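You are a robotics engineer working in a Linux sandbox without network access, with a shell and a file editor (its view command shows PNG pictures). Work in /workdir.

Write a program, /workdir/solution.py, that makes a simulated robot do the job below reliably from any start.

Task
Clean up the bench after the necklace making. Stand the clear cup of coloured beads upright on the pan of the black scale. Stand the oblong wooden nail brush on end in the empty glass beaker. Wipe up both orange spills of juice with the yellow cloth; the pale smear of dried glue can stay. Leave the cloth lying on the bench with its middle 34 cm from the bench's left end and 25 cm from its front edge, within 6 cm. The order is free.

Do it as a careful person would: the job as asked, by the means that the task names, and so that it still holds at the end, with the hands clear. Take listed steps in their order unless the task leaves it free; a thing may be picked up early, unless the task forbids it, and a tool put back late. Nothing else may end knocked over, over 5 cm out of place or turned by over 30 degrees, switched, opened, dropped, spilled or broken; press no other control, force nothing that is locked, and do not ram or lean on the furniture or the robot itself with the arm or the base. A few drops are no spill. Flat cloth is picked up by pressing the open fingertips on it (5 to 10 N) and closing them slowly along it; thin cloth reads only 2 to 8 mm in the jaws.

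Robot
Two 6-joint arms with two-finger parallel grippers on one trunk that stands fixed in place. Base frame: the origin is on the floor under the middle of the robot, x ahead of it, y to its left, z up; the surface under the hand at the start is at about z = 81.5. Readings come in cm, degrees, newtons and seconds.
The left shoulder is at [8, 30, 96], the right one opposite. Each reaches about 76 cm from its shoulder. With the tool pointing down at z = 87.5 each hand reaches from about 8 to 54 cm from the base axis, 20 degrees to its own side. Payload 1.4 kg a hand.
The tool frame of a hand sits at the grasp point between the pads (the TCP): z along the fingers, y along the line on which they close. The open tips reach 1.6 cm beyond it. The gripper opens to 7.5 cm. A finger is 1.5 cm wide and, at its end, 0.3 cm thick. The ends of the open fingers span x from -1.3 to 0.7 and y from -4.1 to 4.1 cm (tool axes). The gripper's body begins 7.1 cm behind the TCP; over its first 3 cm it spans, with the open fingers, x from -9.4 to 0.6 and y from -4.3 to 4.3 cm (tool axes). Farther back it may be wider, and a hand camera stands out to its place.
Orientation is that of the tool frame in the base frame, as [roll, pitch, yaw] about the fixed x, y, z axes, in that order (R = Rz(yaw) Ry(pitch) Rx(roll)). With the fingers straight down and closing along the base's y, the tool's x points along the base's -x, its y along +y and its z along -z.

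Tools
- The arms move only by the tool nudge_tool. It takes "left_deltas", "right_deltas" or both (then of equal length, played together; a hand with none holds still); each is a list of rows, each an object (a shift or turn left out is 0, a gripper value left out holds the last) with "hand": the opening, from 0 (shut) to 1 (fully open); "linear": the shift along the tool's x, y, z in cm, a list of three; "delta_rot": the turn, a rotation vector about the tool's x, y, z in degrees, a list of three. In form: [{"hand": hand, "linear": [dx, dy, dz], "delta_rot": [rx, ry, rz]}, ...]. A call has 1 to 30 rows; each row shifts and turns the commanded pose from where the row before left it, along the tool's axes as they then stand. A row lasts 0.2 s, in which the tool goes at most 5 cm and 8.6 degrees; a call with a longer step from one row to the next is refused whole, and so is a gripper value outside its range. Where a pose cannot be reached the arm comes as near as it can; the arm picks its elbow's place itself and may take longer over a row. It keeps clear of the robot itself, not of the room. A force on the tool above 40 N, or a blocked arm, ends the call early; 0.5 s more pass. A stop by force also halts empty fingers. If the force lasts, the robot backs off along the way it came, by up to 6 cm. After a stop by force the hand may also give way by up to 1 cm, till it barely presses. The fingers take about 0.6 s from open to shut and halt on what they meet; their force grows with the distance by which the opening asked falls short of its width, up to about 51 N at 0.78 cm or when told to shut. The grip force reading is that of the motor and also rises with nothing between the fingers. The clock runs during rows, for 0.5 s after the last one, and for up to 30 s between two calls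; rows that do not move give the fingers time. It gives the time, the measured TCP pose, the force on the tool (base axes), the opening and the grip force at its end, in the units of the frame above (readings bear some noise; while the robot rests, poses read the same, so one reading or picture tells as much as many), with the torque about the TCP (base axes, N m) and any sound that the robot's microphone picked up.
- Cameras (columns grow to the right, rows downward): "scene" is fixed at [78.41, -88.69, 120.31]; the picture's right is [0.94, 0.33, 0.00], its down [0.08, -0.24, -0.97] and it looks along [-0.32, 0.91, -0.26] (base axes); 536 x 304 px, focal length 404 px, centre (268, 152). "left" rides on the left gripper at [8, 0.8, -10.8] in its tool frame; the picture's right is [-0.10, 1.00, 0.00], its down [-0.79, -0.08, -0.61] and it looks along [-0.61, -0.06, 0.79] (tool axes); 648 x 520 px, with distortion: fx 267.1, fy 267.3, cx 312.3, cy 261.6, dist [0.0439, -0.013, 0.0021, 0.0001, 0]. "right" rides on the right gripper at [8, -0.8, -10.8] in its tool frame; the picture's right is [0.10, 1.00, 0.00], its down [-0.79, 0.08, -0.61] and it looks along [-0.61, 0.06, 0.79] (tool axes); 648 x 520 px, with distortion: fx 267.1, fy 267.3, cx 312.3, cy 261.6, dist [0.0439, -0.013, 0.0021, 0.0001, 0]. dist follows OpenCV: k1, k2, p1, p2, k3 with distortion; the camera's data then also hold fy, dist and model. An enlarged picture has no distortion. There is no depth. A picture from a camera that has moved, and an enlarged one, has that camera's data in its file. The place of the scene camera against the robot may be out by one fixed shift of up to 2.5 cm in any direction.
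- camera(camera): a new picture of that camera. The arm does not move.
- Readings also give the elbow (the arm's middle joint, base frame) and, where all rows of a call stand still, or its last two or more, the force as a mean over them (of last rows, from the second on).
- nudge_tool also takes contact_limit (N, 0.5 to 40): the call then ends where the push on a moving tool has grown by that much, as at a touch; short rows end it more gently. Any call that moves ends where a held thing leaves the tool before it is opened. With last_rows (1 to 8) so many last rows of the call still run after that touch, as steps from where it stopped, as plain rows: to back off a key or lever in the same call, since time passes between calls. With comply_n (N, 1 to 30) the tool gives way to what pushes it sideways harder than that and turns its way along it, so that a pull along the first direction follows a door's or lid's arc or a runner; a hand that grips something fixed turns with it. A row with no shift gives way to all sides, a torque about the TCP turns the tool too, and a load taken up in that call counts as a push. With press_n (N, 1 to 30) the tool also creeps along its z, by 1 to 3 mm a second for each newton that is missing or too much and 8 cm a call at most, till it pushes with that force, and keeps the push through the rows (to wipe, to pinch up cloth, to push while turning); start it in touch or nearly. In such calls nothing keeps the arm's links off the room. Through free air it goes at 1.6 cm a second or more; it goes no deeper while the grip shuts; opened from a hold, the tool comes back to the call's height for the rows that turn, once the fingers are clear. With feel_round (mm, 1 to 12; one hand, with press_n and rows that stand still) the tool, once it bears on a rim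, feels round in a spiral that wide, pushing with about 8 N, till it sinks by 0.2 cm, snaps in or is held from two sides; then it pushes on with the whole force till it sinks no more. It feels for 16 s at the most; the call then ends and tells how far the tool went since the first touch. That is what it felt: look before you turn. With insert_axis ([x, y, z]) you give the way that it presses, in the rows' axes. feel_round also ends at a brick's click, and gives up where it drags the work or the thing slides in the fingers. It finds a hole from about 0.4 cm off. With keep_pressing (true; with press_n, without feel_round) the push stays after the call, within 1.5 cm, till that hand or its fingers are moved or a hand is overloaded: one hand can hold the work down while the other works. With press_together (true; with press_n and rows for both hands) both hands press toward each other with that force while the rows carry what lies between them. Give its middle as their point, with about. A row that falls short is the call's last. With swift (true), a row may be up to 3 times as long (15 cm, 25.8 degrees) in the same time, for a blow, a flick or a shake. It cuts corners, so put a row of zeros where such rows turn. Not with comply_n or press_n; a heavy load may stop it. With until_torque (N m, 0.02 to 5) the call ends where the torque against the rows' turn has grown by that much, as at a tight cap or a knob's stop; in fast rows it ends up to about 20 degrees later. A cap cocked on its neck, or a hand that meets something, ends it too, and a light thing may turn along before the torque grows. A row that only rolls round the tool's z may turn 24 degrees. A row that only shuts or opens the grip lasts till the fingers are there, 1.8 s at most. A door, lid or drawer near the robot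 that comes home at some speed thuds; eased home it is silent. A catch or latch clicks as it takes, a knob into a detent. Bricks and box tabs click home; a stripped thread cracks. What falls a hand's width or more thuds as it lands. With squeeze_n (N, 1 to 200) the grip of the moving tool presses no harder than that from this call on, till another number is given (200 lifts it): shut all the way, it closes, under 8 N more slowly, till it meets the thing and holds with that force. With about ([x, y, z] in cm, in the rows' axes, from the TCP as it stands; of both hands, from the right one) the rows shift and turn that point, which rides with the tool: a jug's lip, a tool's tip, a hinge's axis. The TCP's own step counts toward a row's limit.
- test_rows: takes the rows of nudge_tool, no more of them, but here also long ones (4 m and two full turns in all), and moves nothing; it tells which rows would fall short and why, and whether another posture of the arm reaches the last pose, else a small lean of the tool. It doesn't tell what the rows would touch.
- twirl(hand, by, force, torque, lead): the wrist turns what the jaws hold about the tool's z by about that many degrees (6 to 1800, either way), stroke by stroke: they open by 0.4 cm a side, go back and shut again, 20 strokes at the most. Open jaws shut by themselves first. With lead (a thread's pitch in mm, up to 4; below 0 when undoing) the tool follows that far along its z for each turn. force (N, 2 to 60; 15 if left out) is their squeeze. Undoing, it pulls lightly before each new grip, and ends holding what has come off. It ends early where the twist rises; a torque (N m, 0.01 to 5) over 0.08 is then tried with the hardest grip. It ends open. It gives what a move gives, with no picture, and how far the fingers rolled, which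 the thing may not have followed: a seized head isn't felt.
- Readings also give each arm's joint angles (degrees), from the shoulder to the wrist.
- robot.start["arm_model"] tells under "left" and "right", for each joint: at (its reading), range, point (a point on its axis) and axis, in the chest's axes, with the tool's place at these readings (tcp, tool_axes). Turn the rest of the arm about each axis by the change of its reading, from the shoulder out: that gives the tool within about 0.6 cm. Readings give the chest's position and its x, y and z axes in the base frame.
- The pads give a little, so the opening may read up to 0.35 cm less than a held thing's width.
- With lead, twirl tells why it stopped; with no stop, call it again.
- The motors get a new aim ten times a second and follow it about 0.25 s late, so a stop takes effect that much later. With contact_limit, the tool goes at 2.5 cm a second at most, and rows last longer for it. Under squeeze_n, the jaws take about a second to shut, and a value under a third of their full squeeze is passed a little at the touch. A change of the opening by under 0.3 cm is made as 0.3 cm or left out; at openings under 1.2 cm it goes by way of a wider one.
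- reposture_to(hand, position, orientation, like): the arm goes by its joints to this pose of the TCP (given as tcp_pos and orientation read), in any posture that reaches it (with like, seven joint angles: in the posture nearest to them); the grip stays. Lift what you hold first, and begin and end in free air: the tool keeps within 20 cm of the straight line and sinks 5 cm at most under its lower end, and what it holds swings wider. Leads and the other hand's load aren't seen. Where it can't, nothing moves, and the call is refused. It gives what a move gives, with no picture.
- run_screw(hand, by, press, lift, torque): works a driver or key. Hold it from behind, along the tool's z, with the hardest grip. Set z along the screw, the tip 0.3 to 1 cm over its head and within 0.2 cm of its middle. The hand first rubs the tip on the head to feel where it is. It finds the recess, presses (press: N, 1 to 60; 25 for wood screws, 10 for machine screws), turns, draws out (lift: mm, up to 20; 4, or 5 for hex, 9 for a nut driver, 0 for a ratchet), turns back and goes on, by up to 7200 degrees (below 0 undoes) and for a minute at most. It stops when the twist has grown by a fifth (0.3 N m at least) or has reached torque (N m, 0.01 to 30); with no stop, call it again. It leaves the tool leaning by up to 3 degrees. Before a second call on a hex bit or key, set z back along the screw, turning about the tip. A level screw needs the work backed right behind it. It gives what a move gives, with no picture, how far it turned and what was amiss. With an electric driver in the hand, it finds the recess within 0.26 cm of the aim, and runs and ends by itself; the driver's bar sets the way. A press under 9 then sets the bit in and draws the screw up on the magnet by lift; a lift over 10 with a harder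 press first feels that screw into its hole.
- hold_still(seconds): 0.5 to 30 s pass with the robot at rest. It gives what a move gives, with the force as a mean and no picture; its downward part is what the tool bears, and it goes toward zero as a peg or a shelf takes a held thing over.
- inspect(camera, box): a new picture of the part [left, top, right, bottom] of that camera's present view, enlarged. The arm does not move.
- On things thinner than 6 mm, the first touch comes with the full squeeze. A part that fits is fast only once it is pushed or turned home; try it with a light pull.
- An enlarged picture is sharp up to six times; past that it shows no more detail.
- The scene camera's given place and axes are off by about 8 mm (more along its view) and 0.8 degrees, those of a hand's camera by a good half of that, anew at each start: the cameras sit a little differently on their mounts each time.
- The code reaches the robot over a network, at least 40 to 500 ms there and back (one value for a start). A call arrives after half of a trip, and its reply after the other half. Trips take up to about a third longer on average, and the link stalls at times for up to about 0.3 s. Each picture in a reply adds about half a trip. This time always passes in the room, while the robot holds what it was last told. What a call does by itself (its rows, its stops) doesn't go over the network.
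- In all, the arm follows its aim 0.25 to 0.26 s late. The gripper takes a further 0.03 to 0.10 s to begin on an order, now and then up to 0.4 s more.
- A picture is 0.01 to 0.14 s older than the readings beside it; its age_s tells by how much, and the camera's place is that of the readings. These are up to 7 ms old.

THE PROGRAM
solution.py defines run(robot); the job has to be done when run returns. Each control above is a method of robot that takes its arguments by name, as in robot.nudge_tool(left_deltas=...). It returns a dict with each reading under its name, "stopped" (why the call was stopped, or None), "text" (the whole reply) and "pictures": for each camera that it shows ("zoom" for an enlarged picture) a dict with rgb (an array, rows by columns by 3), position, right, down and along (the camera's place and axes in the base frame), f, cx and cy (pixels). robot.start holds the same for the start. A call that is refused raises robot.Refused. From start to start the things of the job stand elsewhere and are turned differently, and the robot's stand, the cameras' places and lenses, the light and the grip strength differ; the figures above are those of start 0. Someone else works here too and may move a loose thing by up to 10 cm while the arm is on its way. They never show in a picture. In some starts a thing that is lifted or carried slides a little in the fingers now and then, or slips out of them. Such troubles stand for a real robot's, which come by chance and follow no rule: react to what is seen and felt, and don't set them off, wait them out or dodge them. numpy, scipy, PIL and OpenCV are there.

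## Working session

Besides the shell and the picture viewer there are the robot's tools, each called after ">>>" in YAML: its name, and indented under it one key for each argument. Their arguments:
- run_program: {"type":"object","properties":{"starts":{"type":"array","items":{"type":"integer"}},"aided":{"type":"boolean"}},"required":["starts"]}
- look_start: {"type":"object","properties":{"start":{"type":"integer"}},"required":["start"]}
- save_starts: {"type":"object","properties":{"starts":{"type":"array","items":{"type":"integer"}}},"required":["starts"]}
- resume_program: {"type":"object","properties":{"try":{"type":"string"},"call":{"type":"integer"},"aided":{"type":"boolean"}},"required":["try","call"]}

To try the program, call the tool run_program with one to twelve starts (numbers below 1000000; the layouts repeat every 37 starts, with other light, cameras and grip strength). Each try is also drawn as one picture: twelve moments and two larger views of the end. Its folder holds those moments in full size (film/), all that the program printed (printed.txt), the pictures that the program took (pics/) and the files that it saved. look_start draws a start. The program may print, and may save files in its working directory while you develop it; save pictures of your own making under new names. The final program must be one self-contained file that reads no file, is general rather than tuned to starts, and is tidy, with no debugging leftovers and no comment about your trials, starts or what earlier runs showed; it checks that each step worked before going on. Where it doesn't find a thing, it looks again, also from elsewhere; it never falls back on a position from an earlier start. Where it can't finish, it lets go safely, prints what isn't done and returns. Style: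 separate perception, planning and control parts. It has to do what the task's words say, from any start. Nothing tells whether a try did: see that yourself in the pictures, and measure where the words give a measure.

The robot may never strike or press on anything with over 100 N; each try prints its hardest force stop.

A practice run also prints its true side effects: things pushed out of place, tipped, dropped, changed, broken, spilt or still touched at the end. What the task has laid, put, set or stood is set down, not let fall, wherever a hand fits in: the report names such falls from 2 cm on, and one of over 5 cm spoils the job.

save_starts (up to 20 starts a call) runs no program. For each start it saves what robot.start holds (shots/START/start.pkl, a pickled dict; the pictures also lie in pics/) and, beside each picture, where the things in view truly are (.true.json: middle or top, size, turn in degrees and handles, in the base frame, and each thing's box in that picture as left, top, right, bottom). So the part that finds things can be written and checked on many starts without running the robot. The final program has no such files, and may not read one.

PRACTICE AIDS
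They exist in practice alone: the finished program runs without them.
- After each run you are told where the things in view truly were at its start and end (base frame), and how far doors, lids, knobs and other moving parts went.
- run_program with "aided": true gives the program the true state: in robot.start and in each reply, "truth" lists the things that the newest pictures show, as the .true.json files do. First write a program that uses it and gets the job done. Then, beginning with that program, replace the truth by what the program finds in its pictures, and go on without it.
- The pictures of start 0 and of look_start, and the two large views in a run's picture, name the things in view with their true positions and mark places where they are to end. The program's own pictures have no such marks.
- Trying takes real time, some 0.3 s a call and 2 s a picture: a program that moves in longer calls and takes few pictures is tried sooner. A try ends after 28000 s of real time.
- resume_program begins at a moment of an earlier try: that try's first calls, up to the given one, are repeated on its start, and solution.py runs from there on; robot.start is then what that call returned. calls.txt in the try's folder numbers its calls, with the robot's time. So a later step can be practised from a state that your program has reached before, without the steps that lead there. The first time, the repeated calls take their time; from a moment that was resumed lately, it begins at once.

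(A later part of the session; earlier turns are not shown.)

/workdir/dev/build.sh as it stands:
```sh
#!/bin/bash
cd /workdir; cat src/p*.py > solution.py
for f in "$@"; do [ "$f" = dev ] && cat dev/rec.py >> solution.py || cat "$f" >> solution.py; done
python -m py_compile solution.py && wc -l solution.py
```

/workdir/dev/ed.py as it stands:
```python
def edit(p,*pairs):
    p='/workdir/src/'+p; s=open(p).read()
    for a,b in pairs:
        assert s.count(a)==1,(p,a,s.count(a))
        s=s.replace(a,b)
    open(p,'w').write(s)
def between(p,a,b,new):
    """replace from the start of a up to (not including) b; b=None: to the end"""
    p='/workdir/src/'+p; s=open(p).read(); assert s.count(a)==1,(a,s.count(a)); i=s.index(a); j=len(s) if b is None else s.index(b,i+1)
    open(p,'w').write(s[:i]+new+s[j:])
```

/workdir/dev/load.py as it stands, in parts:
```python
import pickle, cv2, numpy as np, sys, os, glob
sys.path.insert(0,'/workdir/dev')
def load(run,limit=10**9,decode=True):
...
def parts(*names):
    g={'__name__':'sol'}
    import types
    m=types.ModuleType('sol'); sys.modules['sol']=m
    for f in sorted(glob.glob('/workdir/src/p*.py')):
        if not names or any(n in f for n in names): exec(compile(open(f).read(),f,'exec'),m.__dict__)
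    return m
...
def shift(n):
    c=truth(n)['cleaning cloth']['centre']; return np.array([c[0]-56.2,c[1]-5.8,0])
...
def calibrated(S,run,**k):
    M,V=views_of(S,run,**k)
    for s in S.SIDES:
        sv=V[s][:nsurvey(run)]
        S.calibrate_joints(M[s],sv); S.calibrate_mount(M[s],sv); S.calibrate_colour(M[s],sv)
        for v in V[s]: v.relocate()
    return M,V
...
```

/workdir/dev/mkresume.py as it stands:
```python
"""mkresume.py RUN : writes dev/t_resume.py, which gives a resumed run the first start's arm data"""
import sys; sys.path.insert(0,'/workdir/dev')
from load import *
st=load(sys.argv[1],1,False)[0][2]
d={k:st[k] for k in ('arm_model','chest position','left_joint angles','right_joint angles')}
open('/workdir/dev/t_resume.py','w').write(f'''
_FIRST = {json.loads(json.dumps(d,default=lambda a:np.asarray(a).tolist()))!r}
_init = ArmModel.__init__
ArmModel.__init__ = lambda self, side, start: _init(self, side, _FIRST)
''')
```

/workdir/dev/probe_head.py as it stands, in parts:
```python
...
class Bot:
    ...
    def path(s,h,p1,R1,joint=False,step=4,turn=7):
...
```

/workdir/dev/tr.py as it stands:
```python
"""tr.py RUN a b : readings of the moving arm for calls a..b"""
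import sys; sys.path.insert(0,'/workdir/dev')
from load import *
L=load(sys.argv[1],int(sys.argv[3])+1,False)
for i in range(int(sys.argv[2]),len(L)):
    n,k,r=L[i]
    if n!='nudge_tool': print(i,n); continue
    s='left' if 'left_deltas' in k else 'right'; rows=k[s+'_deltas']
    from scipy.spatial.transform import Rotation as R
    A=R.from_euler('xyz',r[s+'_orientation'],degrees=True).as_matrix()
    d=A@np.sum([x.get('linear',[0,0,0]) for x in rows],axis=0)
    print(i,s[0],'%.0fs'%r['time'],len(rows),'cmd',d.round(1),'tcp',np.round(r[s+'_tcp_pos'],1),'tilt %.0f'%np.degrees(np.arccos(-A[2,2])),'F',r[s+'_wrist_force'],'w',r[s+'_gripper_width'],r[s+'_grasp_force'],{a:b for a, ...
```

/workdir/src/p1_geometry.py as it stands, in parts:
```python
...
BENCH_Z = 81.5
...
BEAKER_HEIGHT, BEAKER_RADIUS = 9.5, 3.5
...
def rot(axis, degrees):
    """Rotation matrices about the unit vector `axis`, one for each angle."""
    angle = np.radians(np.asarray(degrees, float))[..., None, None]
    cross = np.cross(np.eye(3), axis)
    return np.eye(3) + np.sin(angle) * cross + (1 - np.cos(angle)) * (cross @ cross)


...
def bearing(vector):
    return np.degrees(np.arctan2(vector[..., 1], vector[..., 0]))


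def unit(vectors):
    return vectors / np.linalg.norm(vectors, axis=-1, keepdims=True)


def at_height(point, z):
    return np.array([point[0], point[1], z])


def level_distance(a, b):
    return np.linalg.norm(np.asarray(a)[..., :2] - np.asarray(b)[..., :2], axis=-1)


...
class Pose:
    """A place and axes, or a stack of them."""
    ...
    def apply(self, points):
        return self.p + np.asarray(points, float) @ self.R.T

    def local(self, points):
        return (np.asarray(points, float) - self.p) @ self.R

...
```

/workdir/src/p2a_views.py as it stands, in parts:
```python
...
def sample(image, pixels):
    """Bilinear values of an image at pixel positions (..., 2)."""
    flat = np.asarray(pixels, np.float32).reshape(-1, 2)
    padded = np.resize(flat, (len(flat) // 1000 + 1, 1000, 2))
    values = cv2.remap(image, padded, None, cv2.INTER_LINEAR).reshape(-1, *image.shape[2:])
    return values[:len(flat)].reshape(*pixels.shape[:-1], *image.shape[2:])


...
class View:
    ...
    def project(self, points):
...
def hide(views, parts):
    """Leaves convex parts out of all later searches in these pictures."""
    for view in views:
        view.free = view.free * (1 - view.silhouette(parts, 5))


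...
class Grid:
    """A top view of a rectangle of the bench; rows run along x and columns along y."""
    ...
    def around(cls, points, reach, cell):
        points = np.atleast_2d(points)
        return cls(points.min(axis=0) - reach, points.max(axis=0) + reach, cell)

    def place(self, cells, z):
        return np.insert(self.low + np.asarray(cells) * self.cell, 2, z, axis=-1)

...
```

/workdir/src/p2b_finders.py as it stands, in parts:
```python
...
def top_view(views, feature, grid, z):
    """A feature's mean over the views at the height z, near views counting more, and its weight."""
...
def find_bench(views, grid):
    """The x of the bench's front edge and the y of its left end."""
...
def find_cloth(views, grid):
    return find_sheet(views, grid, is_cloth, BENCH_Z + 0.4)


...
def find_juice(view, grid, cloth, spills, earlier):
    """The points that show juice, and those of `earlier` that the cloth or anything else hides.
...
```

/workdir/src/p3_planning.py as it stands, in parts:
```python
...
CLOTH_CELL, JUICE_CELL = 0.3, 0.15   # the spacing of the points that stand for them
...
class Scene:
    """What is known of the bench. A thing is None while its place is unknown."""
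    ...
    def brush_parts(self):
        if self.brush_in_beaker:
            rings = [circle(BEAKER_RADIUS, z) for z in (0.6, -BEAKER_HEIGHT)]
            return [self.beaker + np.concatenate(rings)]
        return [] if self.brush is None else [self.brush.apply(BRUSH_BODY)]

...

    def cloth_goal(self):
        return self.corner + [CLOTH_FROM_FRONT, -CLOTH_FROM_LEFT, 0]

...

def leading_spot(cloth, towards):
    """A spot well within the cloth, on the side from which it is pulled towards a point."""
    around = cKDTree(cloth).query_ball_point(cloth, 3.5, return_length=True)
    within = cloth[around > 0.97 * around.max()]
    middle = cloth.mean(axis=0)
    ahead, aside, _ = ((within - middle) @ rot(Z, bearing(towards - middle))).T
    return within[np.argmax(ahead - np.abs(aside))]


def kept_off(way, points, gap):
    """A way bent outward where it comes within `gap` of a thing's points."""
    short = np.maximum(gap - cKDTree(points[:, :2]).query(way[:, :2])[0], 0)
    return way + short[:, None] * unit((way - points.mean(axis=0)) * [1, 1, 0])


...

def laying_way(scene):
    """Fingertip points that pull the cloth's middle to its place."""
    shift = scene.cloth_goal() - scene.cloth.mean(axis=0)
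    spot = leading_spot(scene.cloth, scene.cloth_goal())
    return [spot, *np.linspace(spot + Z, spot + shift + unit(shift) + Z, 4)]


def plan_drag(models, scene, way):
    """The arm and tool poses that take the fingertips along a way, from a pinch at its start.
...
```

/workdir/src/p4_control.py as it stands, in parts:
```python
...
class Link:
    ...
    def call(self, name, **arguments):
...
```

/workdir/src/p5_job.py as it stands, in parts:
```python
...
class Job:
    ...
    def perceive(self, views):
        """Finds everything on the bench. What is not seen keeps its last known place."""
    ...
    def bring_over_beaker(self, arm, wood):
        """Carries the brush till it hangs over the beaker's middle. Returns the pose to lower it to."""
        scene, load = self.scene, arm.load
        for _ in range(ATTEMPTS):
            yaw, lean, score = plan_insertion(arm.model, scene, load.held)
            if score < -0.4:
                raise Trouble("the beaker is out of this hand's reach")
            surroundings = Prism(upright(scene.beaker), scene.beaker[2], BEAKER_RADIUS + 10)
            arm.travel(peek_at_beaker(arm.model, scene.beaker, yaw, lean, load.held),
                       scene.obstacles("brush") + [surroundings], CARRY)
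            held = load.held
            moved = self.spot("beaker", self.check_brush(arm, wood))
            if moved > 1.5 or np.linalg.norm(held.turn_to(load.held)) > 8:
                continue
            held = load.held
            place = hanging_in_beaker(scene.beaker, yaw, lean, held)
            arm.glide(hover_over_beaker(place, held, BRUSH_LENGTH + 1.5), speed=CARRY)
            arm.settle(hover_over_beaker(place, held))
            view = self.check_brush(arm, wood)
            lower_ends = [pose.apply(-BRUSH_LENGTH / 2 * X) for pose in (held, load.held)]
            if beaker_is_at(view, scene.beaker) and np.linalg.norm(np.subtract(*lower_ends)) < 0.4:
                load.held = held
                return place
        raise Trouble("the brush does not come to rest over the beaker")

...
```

View /workdir/view/a.png

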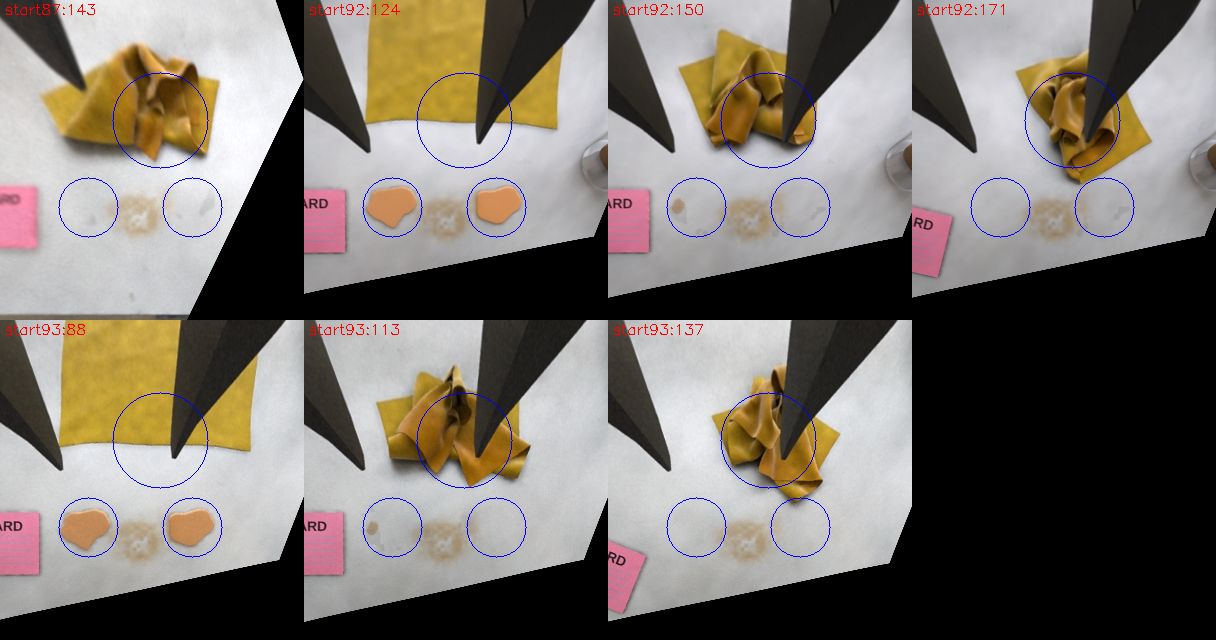

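```bash
cd /workdir && cat > /tmp/e7.py <<'EOF'
import sys; sys.path.insert(0,'/workdir/dev')
from ed import *
edit('p3_planning.py',
('''    def cloth_goal(self):''','''    def beside_spills(self):
        """The things that the cloth could push along: their points, and the fingers' gap to them."""
        things = [(self.beaker, BEAKER_RADIUS + 3.5), (self.card, 5.0)]
        return [(np.atleast_2d(points), gap) for points, gap in things if points is not None]

    def cloth_goal(self):'''))
between('p3_planning.py','def kept_off(','def laying_way','''def zigzag(juice, ahead, lead, overrun, dwell=0):
    """Fingertip points that cross the juice in the direction `ahead`, swinging from side to side."""
    frame = Pose(at_height(juice[0], BENCH_Z + 0.6), rot(Z, bearing(ahead)))
    low, high = frame.local(juice).min(axis=0), frame.local(juice).max(axis=0)
    along = np.pad(np.arange(low[0] - lead, high[0] + overrun, 1.7), (0, dwell), mode="edge")
    return frame.apply([(x, (low[1] + high[1]) / 2 + 2 * (-1) ** k, 0) for k, x in enumerate(along)])


def patch_stroke(scene):
    """A stroke over the largest remnant. It heads for a thing close by, so the cloth trails away."""
    juice = scene.juice
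    densest = juice[cKDTree(juice).query_ball_point(juice, 2.0, return_length=True).argmax()]
    patch = juice[level_distance(juice, densest) < 4]
    for points, gap in scene.beside_spills():
        nearest = points[level_distance(points, densest).argmin()]
        if level_distance(nearest, patch).min() < gap + 3:
            return zigzag(patch, nearest - densest, 7, 0, dwell=4)
    return zigzag(patch, -X, 1, 4.5)


def wiping_way(scene):
    """Fingertip points that pull the cloth over the juice, then back to its place.

    Spread out, it takes all the juice in one long stroke and is folded over on the way back.
    Once folded, it takes one remnant at a time.
    """
    spread = len(scene.cloth) * CLOTH_CELL ** 2 > 350
    stroke = zigzag(scene.juice, -X, 1, 7.5) if spread else patch_stroke(scene)
    stroke[:, 0] = np.maximum(stroke[:, 0], scene.corner[0] + 3.5)
    end, lift = scene.cloth_goal() + (3.5 if spread else 1) * X, (6 if spread else 3) * Z
    turn = at_height(stroke[-2:].mean(axis=0), BENCH_Z)
    back = np.linspace(turn + 4 * unit(end - turn), end - 5 * X, 4) + lift
    way = np.array([*stroke, *back, end + 1.2 * Z])
    for points, gap in scene.beside_spills():
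        short = np.maximum(gap - cKDTree(points[:, :2]).query(way[:, :2])[0], 0)
        way += short[:, None] * unit((way - points.mean(axis=0)) * [1, 1, 0])
    return [leading_spot(scene.cloth, turn), *way]


''')
EOF
python3 /tmp/e7.py; cat > dev/waytest.py <<'EOF'
"""waytest.py RUN:call.. : draws the wiping way planned at that inspection"""
import sys,warnings,re; sys.path.insert(0,'/workdir/dev'); warnings.simplefilter('ignore')
from load import *
S=parts(); ims=[]
for a in sys.argv[1:]:
    run,c=a.split(':'); c=int(c); sh=shift(int(run[9:]))
    M=V=A=None; M,V=calibrated(S,run,keep=lambda i,k:i==c,limit=c+1); A=sorted(V['left']+V['right'],key=lambda v:v.call)
    job=S.Job.__new__(S.Job); job.scene=sc=S.Scene(); job.perceive([v for v in A if v.call<40]); v=A[-1]
    sc.brush=None; sc.brush_in_beaker=True; sc.cup=sc.scale.apply([1.8,0,1.8])
    sc.cloth=S.find_cloth([v],S.Grid.around(sc.cloth.mean(0),30,.3)); S.hide([v],sc.brush_parts())
    sc.juice=S.find_juice(v,S.Grid.around(sc.spills,4,.15),sc.cloth,sc.spills,sc.spills)
    way=np.array(S.wiping_way(sc)); side,poses=S.plan_drag(list(M.values()),sc,way); print(a,side,len(way))
    g=S.Grid(np.array([20,-12])+sh[:2],np.array([60,26])+sh[:2],.125)
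    im=(S.sample(v.balanced,v.project(g.points(81.5)))*190).clip(0,255).astype(np.uint8)[::-1,::-1,::-1].copy()
    w=way-sh; cv2.polylines(im,[np.stack([(26-w[:,1])*8,(60-w[:,0])*8],1).astype(np.int32)],False,(255,0,0),1); cv2.putText(im,a[9:],(4,14),0,.5,(0,0,255),1); ims.append(im)
while len(ims)%4 and len(ims)>4: ims.append(np.zeros_like(ims[0]))
cv2.imwrite('/workdir/view/a.png',np.vstack([np.hstack(ims[i:i+4]) for i in range(0,len(ims),4)]))
EOF
python3 dev/waytest.py 023_start92:124 023_start92:150 023_start93:113 020_start32:140 020_start69:130 022_start79:206 022_start83:111 020_start69:105; grep -E "brush|beaker|rim" runs/023_start92/out.txt | sed 's/array//g' | cut -c1-130 | sed -n 9,40p; grep -E "scale|cup" runs/023_start90/out.txt | cut -c1-100 | head -12
```

```text
023_start92:124 right 12
023_start92:150 left 15
023_start93:113 right 15
020_start32:140 right 15
020_start69:130 right 17
022_start79:206 left 16
022_start83:111 left 18
020_start69:105 right 18
[81 163s] brush grip 3.5 51.0
[83 166s] held brush 3.5 (([2.97, 0.09, 1.84]), ([ 0.39, -2.69, -0.76]))
[86 175s] held brush 3.5 (([2.86, 0.03, 2.  ]), ([-0.23,  4.95, -0.23]))
[86 175s] beaker [ 40.43 -20.91  91.73] 1
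[88 178s] held brush 3.5 (([2.88, 0.1 , 1.97]), ([ 0.01,  2.88, -0.64]))
[88 178s] beaker [ 40.73 -20.69  91.76] 1
[92 184s] held brush 3.5 (([2.84, 0.03, 1.99]), ([-0.04, -4.39,  0.79]))
[92 184s] rim share 0.89812034 True
[94 187s] held brush 3.5 (([2.89, 0.07, 1.96]), ([-0.09,  3.86, -0.39]))
[94 187s] beaker [ 40.78 -21.05  91.52] 1
[97 192s] held brush 3.5 (([2.89, 0.05, 1.95]), ([-0.04, -5.12,  0.61]))
[97 192s] rim share 0.8242165 True
[99 195s] held brush 3.5 (([2.84, 0.01, 1.86]), ([-0.05,  4.17, -0.7 ]))
[99 195s] beaker [ 40.78 -20.98  91.54] 1
[102 200s] held brush 3.5 (([2.9 , 0.04, 1.97]), ([-0.09, -3.89,  0.7 ]))
[102 200s] rim share 0.9084953 True
[104 203s] held brush 3.5 (([2.86, 0.12, 1.92]), ([-0.02,  4.17, -0.69]))
[104 203s] beaker [ 40.79 -21.03  91.49] 1
[107 207s] held brush 3.5 (([2.85, 0.09, 1.91]), ([ 0.03, -4.3 ,  0.57]))
[107 207s] rim share 0.81820375 True
[208 433s] beaker [ 39.57 -22.5   90.61] 16
[208 433s] survey: in beaker True brush None stamp [53.1 20.4 81.5] card [32.25 17.21 81.5 ]
[36 56s] scale [ 57.75 -22.76  81.5 ] 16
[36 56s] cup [ 37.27 -25.36  81.5 ] 16
[36 56s] cup plan right 1.35 short [-1.19 -0.13  1.8 ]
[39 66s] cup [ 36.99 -25.73  81.5 ] 1
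[42 70s] cup [ 36.97 -25.9   81.5 ] 1
[44 76s] cup grip 0.48 18.9
[49 88s] Looking again: the scale is not under the cup.
[91 156s] scale [ 59.18 -23.71  81.5 ] 16
[91 156s] cup [ 37.08 -25.23  81.5 ] 16
[91 156s] cup plan right 1.3 short [-0.3  -0.03  1.8 ]
[94 168s] cup [ 36.79 -25.46  81.5 ] 1
[97 173s] cup [ 36.85 -25.59  81.5 ] 1
```

View /workdir/view/a.png

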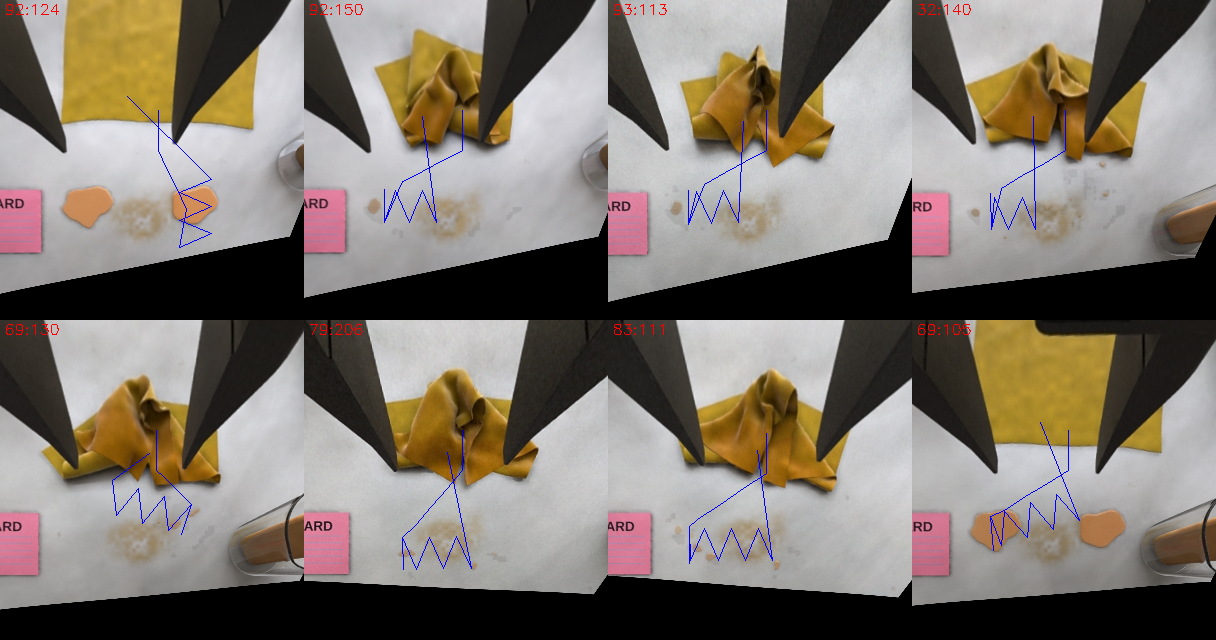

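```bash
cd /workdir && cat > /tmp/e8.py <<'EOF'
import sys; sys.path.insert(0,'/workdir/dev')
from ed import *
edit('p3_planning.py',
('''def leading_spot(cloth, towards):
    """A spot well within the cloth, on the side from which it is pulled towards a point."""
    around = cKDTree(cloth).query_ball_point(cloth, 3.5, return_length=True)''','''def leading_spot(cloth, towards, inset=3.5):
    """A spot within the cloth's edge, on the side from which it is pulled towards a point."""
    around = cKDTree(cloth).query_ball_point(cloth, inset, return_length=True)'''),
('''np.argmax(ahead - np.abs(aside))''','''np.argmax(ahead - 0.6 * np.abs(aside))'''),
('''    return [leading_spot(scene.cloth, turn), *way]''','''    onward = 2 * turn - stroke[:2].mean(axis=0)
    return [leading_spot(scene.cloth, onward, 3.5 if spread else 2.8), *way]'''))
edit('p5_job.py',('np.linalg.norm(np.subtract(*lower_ends)) < 0.4','np.linalg.norm(np.subtract(*lower_ends)) < 0.7'))
EOF
python3 /tmp/e8.py; sed -i 's/sc.cloth=S.find_cloth(\[v\],S.Grid.around(sc.cloth.mean(0),30,.3));/c1=S.find_cloth([v],S.Grid.around(sc.cloth.mean(0),30,.3)); sc.cloth=sc.cloth if len(c1)*.09>250 else c1;/' dev/waytest.py; grep -E "cloth|juice|survey" runs/023_start95/out.txt | sed 's/array//g' | cut -c1-150 | head; python3 dev/waytest.py 023_start92:124 023_start92:150 023_start93:113 020_start32:140 020_start69:130 022_start79:206 022_start83:111 023_start95:138
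```

```text
[36 57s] cloth [56.   -4.19 81.5 ] 16
[36 57s] survey: in beaker False brush (([44.06, 19.72, 83.2 ]), ([-0.68,  0.73,  0.  ]), ([0., 0., 1.])) stamp [53.5 20.2 81.5] card [32.07 17.22 81.
[108 190s] cloth [55.95 -4.32 81.5 ] 16
[108 190s] survey: in beaker False brush (([44.12, 18.92, 83.2 ]), ([0.18, 0.98, 0.  ]), ([0., 0., 1.])) stamp [53.4 20.4 81.5] card [32.07 17.22 81.5
[140 262s] cloth [60.05 -6.24 81.5 ] 2
[140 262s] juice 41.89 [34.38 -1.19 81.5 ] cloth area 677
[165 334s] cloth [45.76 -3.04 81.5 ] 2
[165 334s] juice 5.22 [33.09  3.84 81.5 ] cloth area 152
[189 409s] cloth [48.53 -3.94 81.5 ] 2
[189 409s] juice 0.0  cloth area 133
023_start92:124 right 12
023_start92:150 left 15
023_start93:113 left 15
020_start32:140 right 15
020_start69:130 right 17
022_start79:206 left 16
022_start83:111 left 18
023_start95:138 right 14
```

View /workdir/view/a.png

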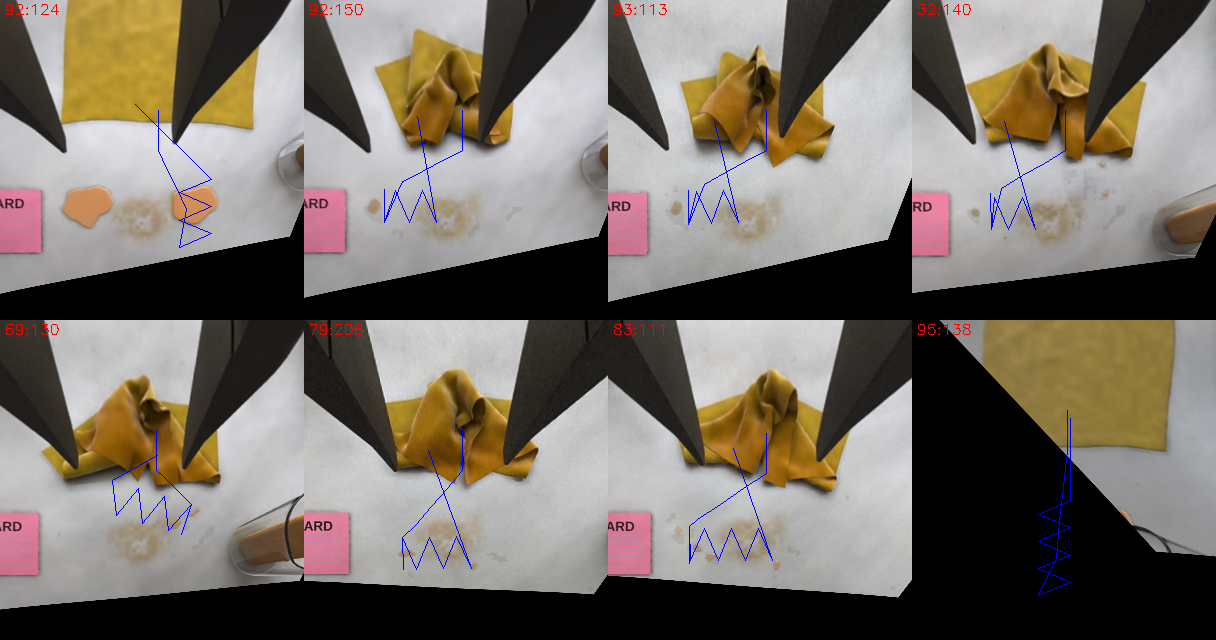

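```bash
cd /workdir && cat > /tmp/c.py <<'EOF'
import sys,warnings; sys.path.insert(0,'/workdir/dev'); warnings.simplefilter('ignore')
from load import *
S=parts(); M,V=calibrated(S,'023_start95',keep=lambda i,k:i in(138,140),limit=141); A=[v for v in V['left']+V['right'] if v.call>=138]
g=S.Grid.around(np.array([56,-4.3,81.5]),30,.3); out=[]
for v in A:
    out.append(np.hstack([cv2.resize(v.rgb[::-1,::-1,::-1],(375,300)),cv2.resize(np.repeat((S.top_view([v],S.is_cloth,g,81.9)[0]*255).astype(np.uint8)[::-1,::-1,None],3,2),(300,300))]))
    p=v.project(np.array([[79,-16,81.5],[56,-4,81.5]])); print(v.call,S.sample(v.hue,p),S.sample(v.saturation,p),S.sample(v.value,p))
cv2.imwrite('/workdir/view/a.png',np.hstack(out))
EOF
python3 /tmp/c.py
```

```text
140 [32.44 44.9 ] [0.17 0.67] [0.16 1.09]
```

View /workdir/view/a.png

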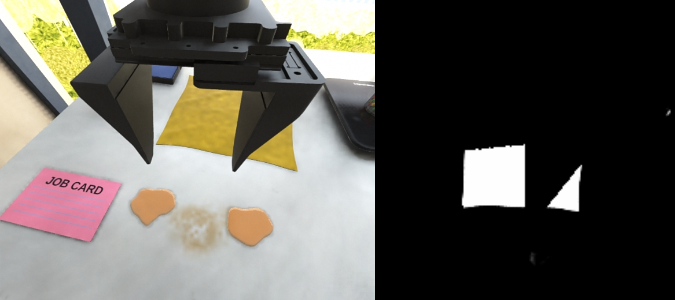

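```bash
cd /workdir && sed -i 's/i in(138,140)/i in(137,138,139,140)/; s/v.call>=138/v.call>=137/' /tmp/c.py && python3 /tmp/c.py
```

```text
137 [254.47  46.43] [0.   0.76] [1.01 0.83]
140 [32.44 44.9 ] [0.17 0.67] [0.16 1.09]
```

View /workdir/view/a.png

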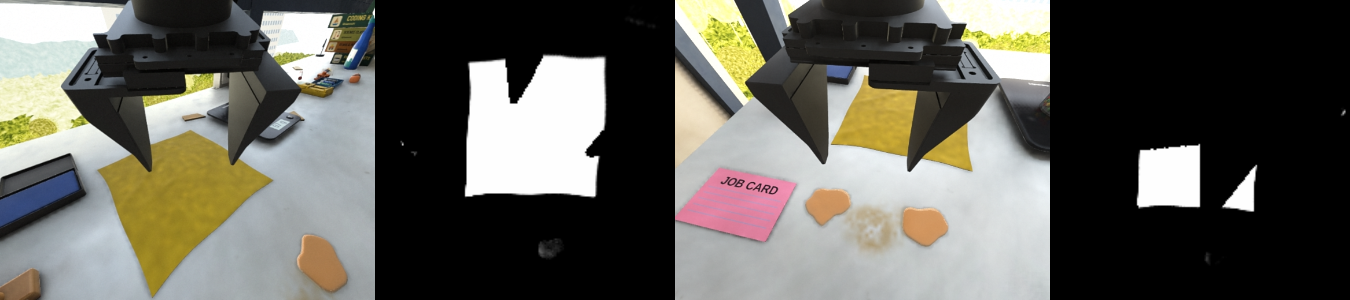

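```bash
cd /workdir && python3 dev/tr.py 023_start95 133 141; cat > /tmp/c2.py <<'EOF'
import sys,warnings; sys.path.insert(0,'/workdir/dev'); warnings.simplefilter('ignore')
from load import *
L=load('023_start95',142,False)
for i in (136,137,139,140):
    n,k,r=L[i]; print(i,n,[key for key in r if key not in('pictures','text')][:4],r.get('time'),r.get('left_joint angles'),r.get('right_joint angles'),{c:(p['position'],p.get('age_s')) for c,p in r.get('pictures',{}).items()})
EOF
python3 /tmp/c2.py; head -2 runs/023_start95/out.txt; for r in runs/02[023]_*; do grep -m1 -B1 juice $r/out.txt | sed -E 's/\[[0-9]+ [0-9]+s\] //; s/juice.*area//' | tr '\n' ' '; echo ${r##*_}; done
```

```text
133 l 246s 14 cmd [-1.6  6.9  8.6] tcp [ 23.  -15.2 102.1] tilt 67 F [1.7, -5.8, -0.1] w 4.29 0.2  
134 camera
135 l 248s 3 cmd [0. 0. 0.] tcp [ 22.8 -15.1 101.8] tilt 66 F [-0.4, -1.9, -0.6] w 7.49 0.2  
136 l 251s 11 cmd [16.6 25.1 -6.3] tcp [47.3 -1.2 97.6] tilt 24 F [-10.6, 7.0, -3.9] w 7.49 0.0  
137 camera
138 l 257s 22 cmd [-54.9  33.8  13.6] tcp [ 21.2  51.3 103.1] tilt 3 F [1.1, 0.8, 0.5] w 7.49 0.1  
139 r 262s 20 cmd [ 2.1 57.9 -9.3] tcp [35.5  0.6 92.9] tilt 3 F [-5.3, -4.9, -1.3] w 7.49 0.1  
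140 camera
141 r 266s 3 cmd [0. 0. 0.] tcp [35.6  0.8 92.7] tilt 3 F [2.3, 2.3, 1.1] w 5.09 0.1  
136 nudge_tool ['stopped', 'time', 'left_tcp_pos', 'left_orientation'] 251.0 [36.5, 50.2, 0.0, 34.1, 71.8, 88.0, -1.0] [-50.1, 4.6, 0.0, 89.1, 84.2, 89.9, -29.2] {}
137 camera ['stopped', 'taken'] None None None {'left': (array([ 38.62,   6.89, 104.  ]), 0.044)}
139 nudge_tool ['stopped', 'time', 'left_tcp_pos', 'left_orientation'] 261.7 [-49.1, 4.8, 0.0, 87.9, 85.1, 91.5, -28.5] [41.4, 44.6, 0.0, 54.5, 80.1, 86.7, 35.2] {}
140 camera ['stopped', 'taken'] None None None {'right': (array([ 27.96,  -1.62, 103.86]), 0.024)}
[20 34s] left [-0.28  0.    0.    3.98  2.16  2.16] [-0.02 -0.23 -0.36] [189. 196. 199.]
[36 57s] right [-0.29  0.    0.    2.06  2.28 -0.27] [-0.22 -0.19  0.1 ] [182. 185. 184.]
cloth [56.14  5.23 81.5 ] 2  561 start27
cloth [55.92 -8.73 81.5 ] 2  560 start32
cloth [55.86 36.14 81.5 ] 2  553 start38
cloth [61.   31.33 81.5 ] 2  554 start60
cloth [55.8  -8.85 81.5 ] 2  552 start69
cloth [56.33 -4.39 81.5 ] 2  555 start76
cloth [56.01 -3.97 81.5 ] 2  568 start77
cloth [56.1  5.2 81.5] 2  554 start78
cloth [56.19  5.42 81.5 ] 2  556 start79
cloth [56.95  6.54 81.5 ] 2  559 start80
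cloth [56.41  5.82 81.5 ] 2  547 start81
cloth [56.15  5.78 81.5 ] 2  556 start82
cloth [56.5   5.73 81.5 ] 2  554 start83
cloth [57.23  5.58 81.5 ] 2  569 start85
cloth [56.25  5.66 81.5 ] 2  564 start86
cloth [56.59  5.51 81.5 ] 2  570 start87
cloth [56.15 -3.36 81.5 ] 2  544 start88
cloth [56.59  6.37 81.5 ] 2  553 start90
cloth [55.88  5.45 81.5 ] 2  562 start91
cloth [56.22 -4.54 81.5 ] 2  555 start92
cloth [56.14 -4.09 81.5 ] 2  565 start93
cloth [57.03 -3.19 81.5 ] 2  565 start94
cloth [60.05 -6.24 81.5 ] 2  677 start95
```

```bash
cd /workdir && cat > dev/t_spills.py <<'EOF'


def find_spills(views, grid):
    left = find_bench(views, Grid((8, -70), (85, 85), 0.4))
    p = grid.points(BENCH_Z).reshape(-1, 3)
    return p[np.minimum(level_distance(p, left + [14.1, -25, 0]), level_distance(p, left + [14.1, -38, 0])) < 2.5]
EOF
python3 dev/mkresume.py 023_start93 && dev/build.sh dev/t_resume.py dev/t_spills.py dev
```

```text
2114 solution.py
```

>>> resume_program:
  try: "023_start93"
  call: 112

```text
start 93: the program ran to its end; ended at 403 s after 102 calls; force stops 0; side effects: none; picture: runs/024_start93/film.png
truly, at the start (base frame, cm): bead cup middle [39.6, -24.5, 85.8], turned 173.0 degrees; kitchen scale pan top [61.8, -33.0, 83.3], turned -90.0 degrees; nail brush middle [45.9, 25.4, 83.2], turned -62.0 degrees; lab beaker middle [24.2, -19.8, 86.2], turned -147.0 degrees; cleaning cloth middle [56.2, -4.2, 81.6], its own corners [[43.9, 8.4, 81.6], [43.5, -15.5, 81.7], [67.7, -16.2, 81.6], [68.1, 7.7, 81.6]], 100% lying open; index card middle [32.0, 17.0, 81.6], turned -90.0 degrees; rubber stamp middle [53.0, 20.0, 85.4], turned -90.0 degrees; kitchen scale tare button middle [51.4, -38.5, 83.4], slid to -0.0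 (shut 0.0, open 0.2); plywood offcut middle [52.0, -44.0, 81.8], turned -40.0 degrees; kitchen scale middle [60.0, -33.0, 82.4], turned -90.0 degrees; ink pad middle [70.0, 16.0, 82.3], turned -90.0 degrees; right spring contact middle [61.1, -56.8, 84.1], slid to -0.0 (shut 0.0, open 0.4); plywood offcut middle [73.0, -22.0, 81.8], turned -110.0 degrees; battery charger middle [66.0, -55.0, 82.9], turned -90.0 degrees
truly, at the end (base frame, cm): bead cup middle [60.1, -32.7, 87.6], turned 134.0 degrees; kitchen scale pan top [61.8, -33.0, 83.3], turned -90.0 degrees; nail brush middle [24.4, -19.7, 86.6], turned 109.0 degrees; lab beaker middle [24.4, -19.8, 86.2], turned -147.0 degrees; cleaning cloth middle [43.7, -4.6, 82.6], its own corners [[40.6, -4.5, 82.8], [36.9, -3.2, 82.2], [39.0, -11.8, 81.6], [46.1, 4.3, 81.7]], 26% lying open; long workbench top [56.0, -55.0, 81.5], turned -90.0 degrees; plywood offcut middle [52.0, -44.0, 81.8], turned -40.0 degrees; kitchen scale tare button middle [51.4, -38.5, 83.4], slid to -0.0 (shut 0.0, open 0.2); index card middle [32.0, 17.0, 81.6], turned -90.0 degrees
truly, parts that move: kitchen scale tare button slides from 0 (shut) to 2 (open) mm: -0 at the start, -0 to -0 on the way, -0 at the end; right spring contact slides from 0 (shut) to 4 (open) mm: -0 at the start, -0 to -0 on the way, -0 at the end; charger switch turns from -12 (shut) to 12 (open) degrees: -12 at the start, -12 to -12 on the way, -12 at the end; left spring contact slides from 0 (shut) to 4 (open) mm: -0 at the start, -0 to -0 on the way, -0 at the end; tester spring contact slides from 0 (shut) to 4 (open) mm: -0 at the start, -0 to -0 on the way, -0 at the end; test key slides from 0 (shut) to 2 (open) mm: -0 at the start, -0 to -0 on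 the way, -0 at the end
```

```bash
cd /workdir && python3 dev/sum.py 024; ls; cat dev/build.sh; cat dev/endv.py | head -60
```

```text
024_start93 J 1.33 A167; pinch 0.61; J 0.0 A143; END 403s real 442 cpu 13
__pycache__
dev
pics
runs
shots
solution.py
src
start0
view
#!/bin/bash
cd /workdir; cat src/p*.py > solution.py
for f in "$@"; do [ "$f" = dev ] && cat dev/rec.py >> solution.py || cat "$f" >> solution.py; done
python -m py_compile solution.py && wc -l solution.py
"""endv.py RUN... : top view of the spills' place from the last survey (best views), contrast raised"""
import sys,warnings; sys.path.insert(0,'/workdir/dev'); warnings.simplefilter('ignore')
from load import *
S=parts(); ims=[]
for a in sys.argv[1:]:
    run,*c=a.split(':'); n=int(run.split('start')[1]); M=V=A=vs=v=None; M,V=calibrated(S,run,keep=lambda i,k:i==int(c[0]) if c else i>k-36); sh=shift(n); A=sorted(V['left']+V['right'],key=lambda v:v.call)
    vs=[v for v in A if v.call==int(c[0])] if c else A[-16:]
    g=S.Grid(np.array([20,-12])+sh[:2],np.array([60,26])+sh[:2],.125); P=g.points(81.5)
    v=max(vs,key=lambda v:v.sees(P[::8,::8]).mean()+.3*v.sees(P[80:145,80:240][::4,::4]).mean()-np.linalg.norm(v.camera.p-np.array([36,8,81.5])-sh)/150)
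    im=(S.sample(v.balanced,v.project(P))*190).clip(0,255).astype(np.uint8)[::-1,::-1,::-1].copy()
    for p,r in (((34.1,15),2.8),((34.1,2),2.8),((45,6),6)): cv2.circle(im,(int((26-p[1])*8),int((60-p[0])*8)),int(r*8+8*(r<3)),(255,0,0),1)
    cv2.putText(im,f'{run[4:]}:{v.call}',(4,14),0,.5,(0,0,255),1); ims.append(im)
while len(ims)%4 and len(ims)>4: ims.append(np.zeros_like(ims[0]))
cv2.imwrite('/workdir/view/a.png',np.vstack([np.hstack(ims[i:i+4]) for i in range(0,len(ims),4)]))
```

```bash
cd /workdir && dev/build.sh dev && cp -r src /tmp/src_ctx7a && cat dev/sum.py | head -60
```

```text
2104 solution.py
"""sum.py NNN : compact log of each run of a batch"""
import sys,glob,re,os
for d in sorted(glob.glob(f'/workdir/runs/{sys.argv[1]}_start*'),key=os.path.getmtime):
    L=open(d+'/out.txt').read().replace('array','').replace('np.float64','').splitlines(); out=[]
    for l in L:
        m=re.match(r'\[(\d+) (\d+)s\] (.*)',l)
        if not m: continue
        c,t,x=m.groups(); x=re.sub(r'[\[\]()]','',x); x=re.sub(r'\s+',' ',x)
        if re.search(r'Looking again|Planning anew|Not done|Error|not seen|Traceback',x): out.append(f'\n   !{c} {x[:110]}\n    ')
        elif x.startswith('cup grip'): out.append('cg'+x[8:]+';')
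        elif x.startswith('rim share'): out.append('rim '+x.split()[2][:4]+';')
        elif x.startswith('wood in'): out.append('wood '+x.split()[3][:4]+';')
        elif x.startswith('brush down'): out.append('bz '+x.split()[-1]+';')
        elif x.startswith('down'): out.append('dn F'+x.split()[-1]+';')
        elif x.startswith('pinched'): out.append('pinch '+x.split()[1]+';')
        elif x.startswith('dragged'): out.append('drag '+x.split()[1]+';')
        elif x.startswith('juice'): out.append('J '+x.split()[1]+' A'+x.split()[-1]+';')
        elif x.startswith('turned'): out.append('TURN;')
        elif x.startswith('brush grip'): out.append('bg'+x[10:]+';')
        elif x.startswith('push'): out.append('PUSH;')
        elif x.startswith('real'): out.append(f'END {t}s '+x)
    print(os.path.basename(d),' '.join(out).replace('\n     \n','\n'))
```

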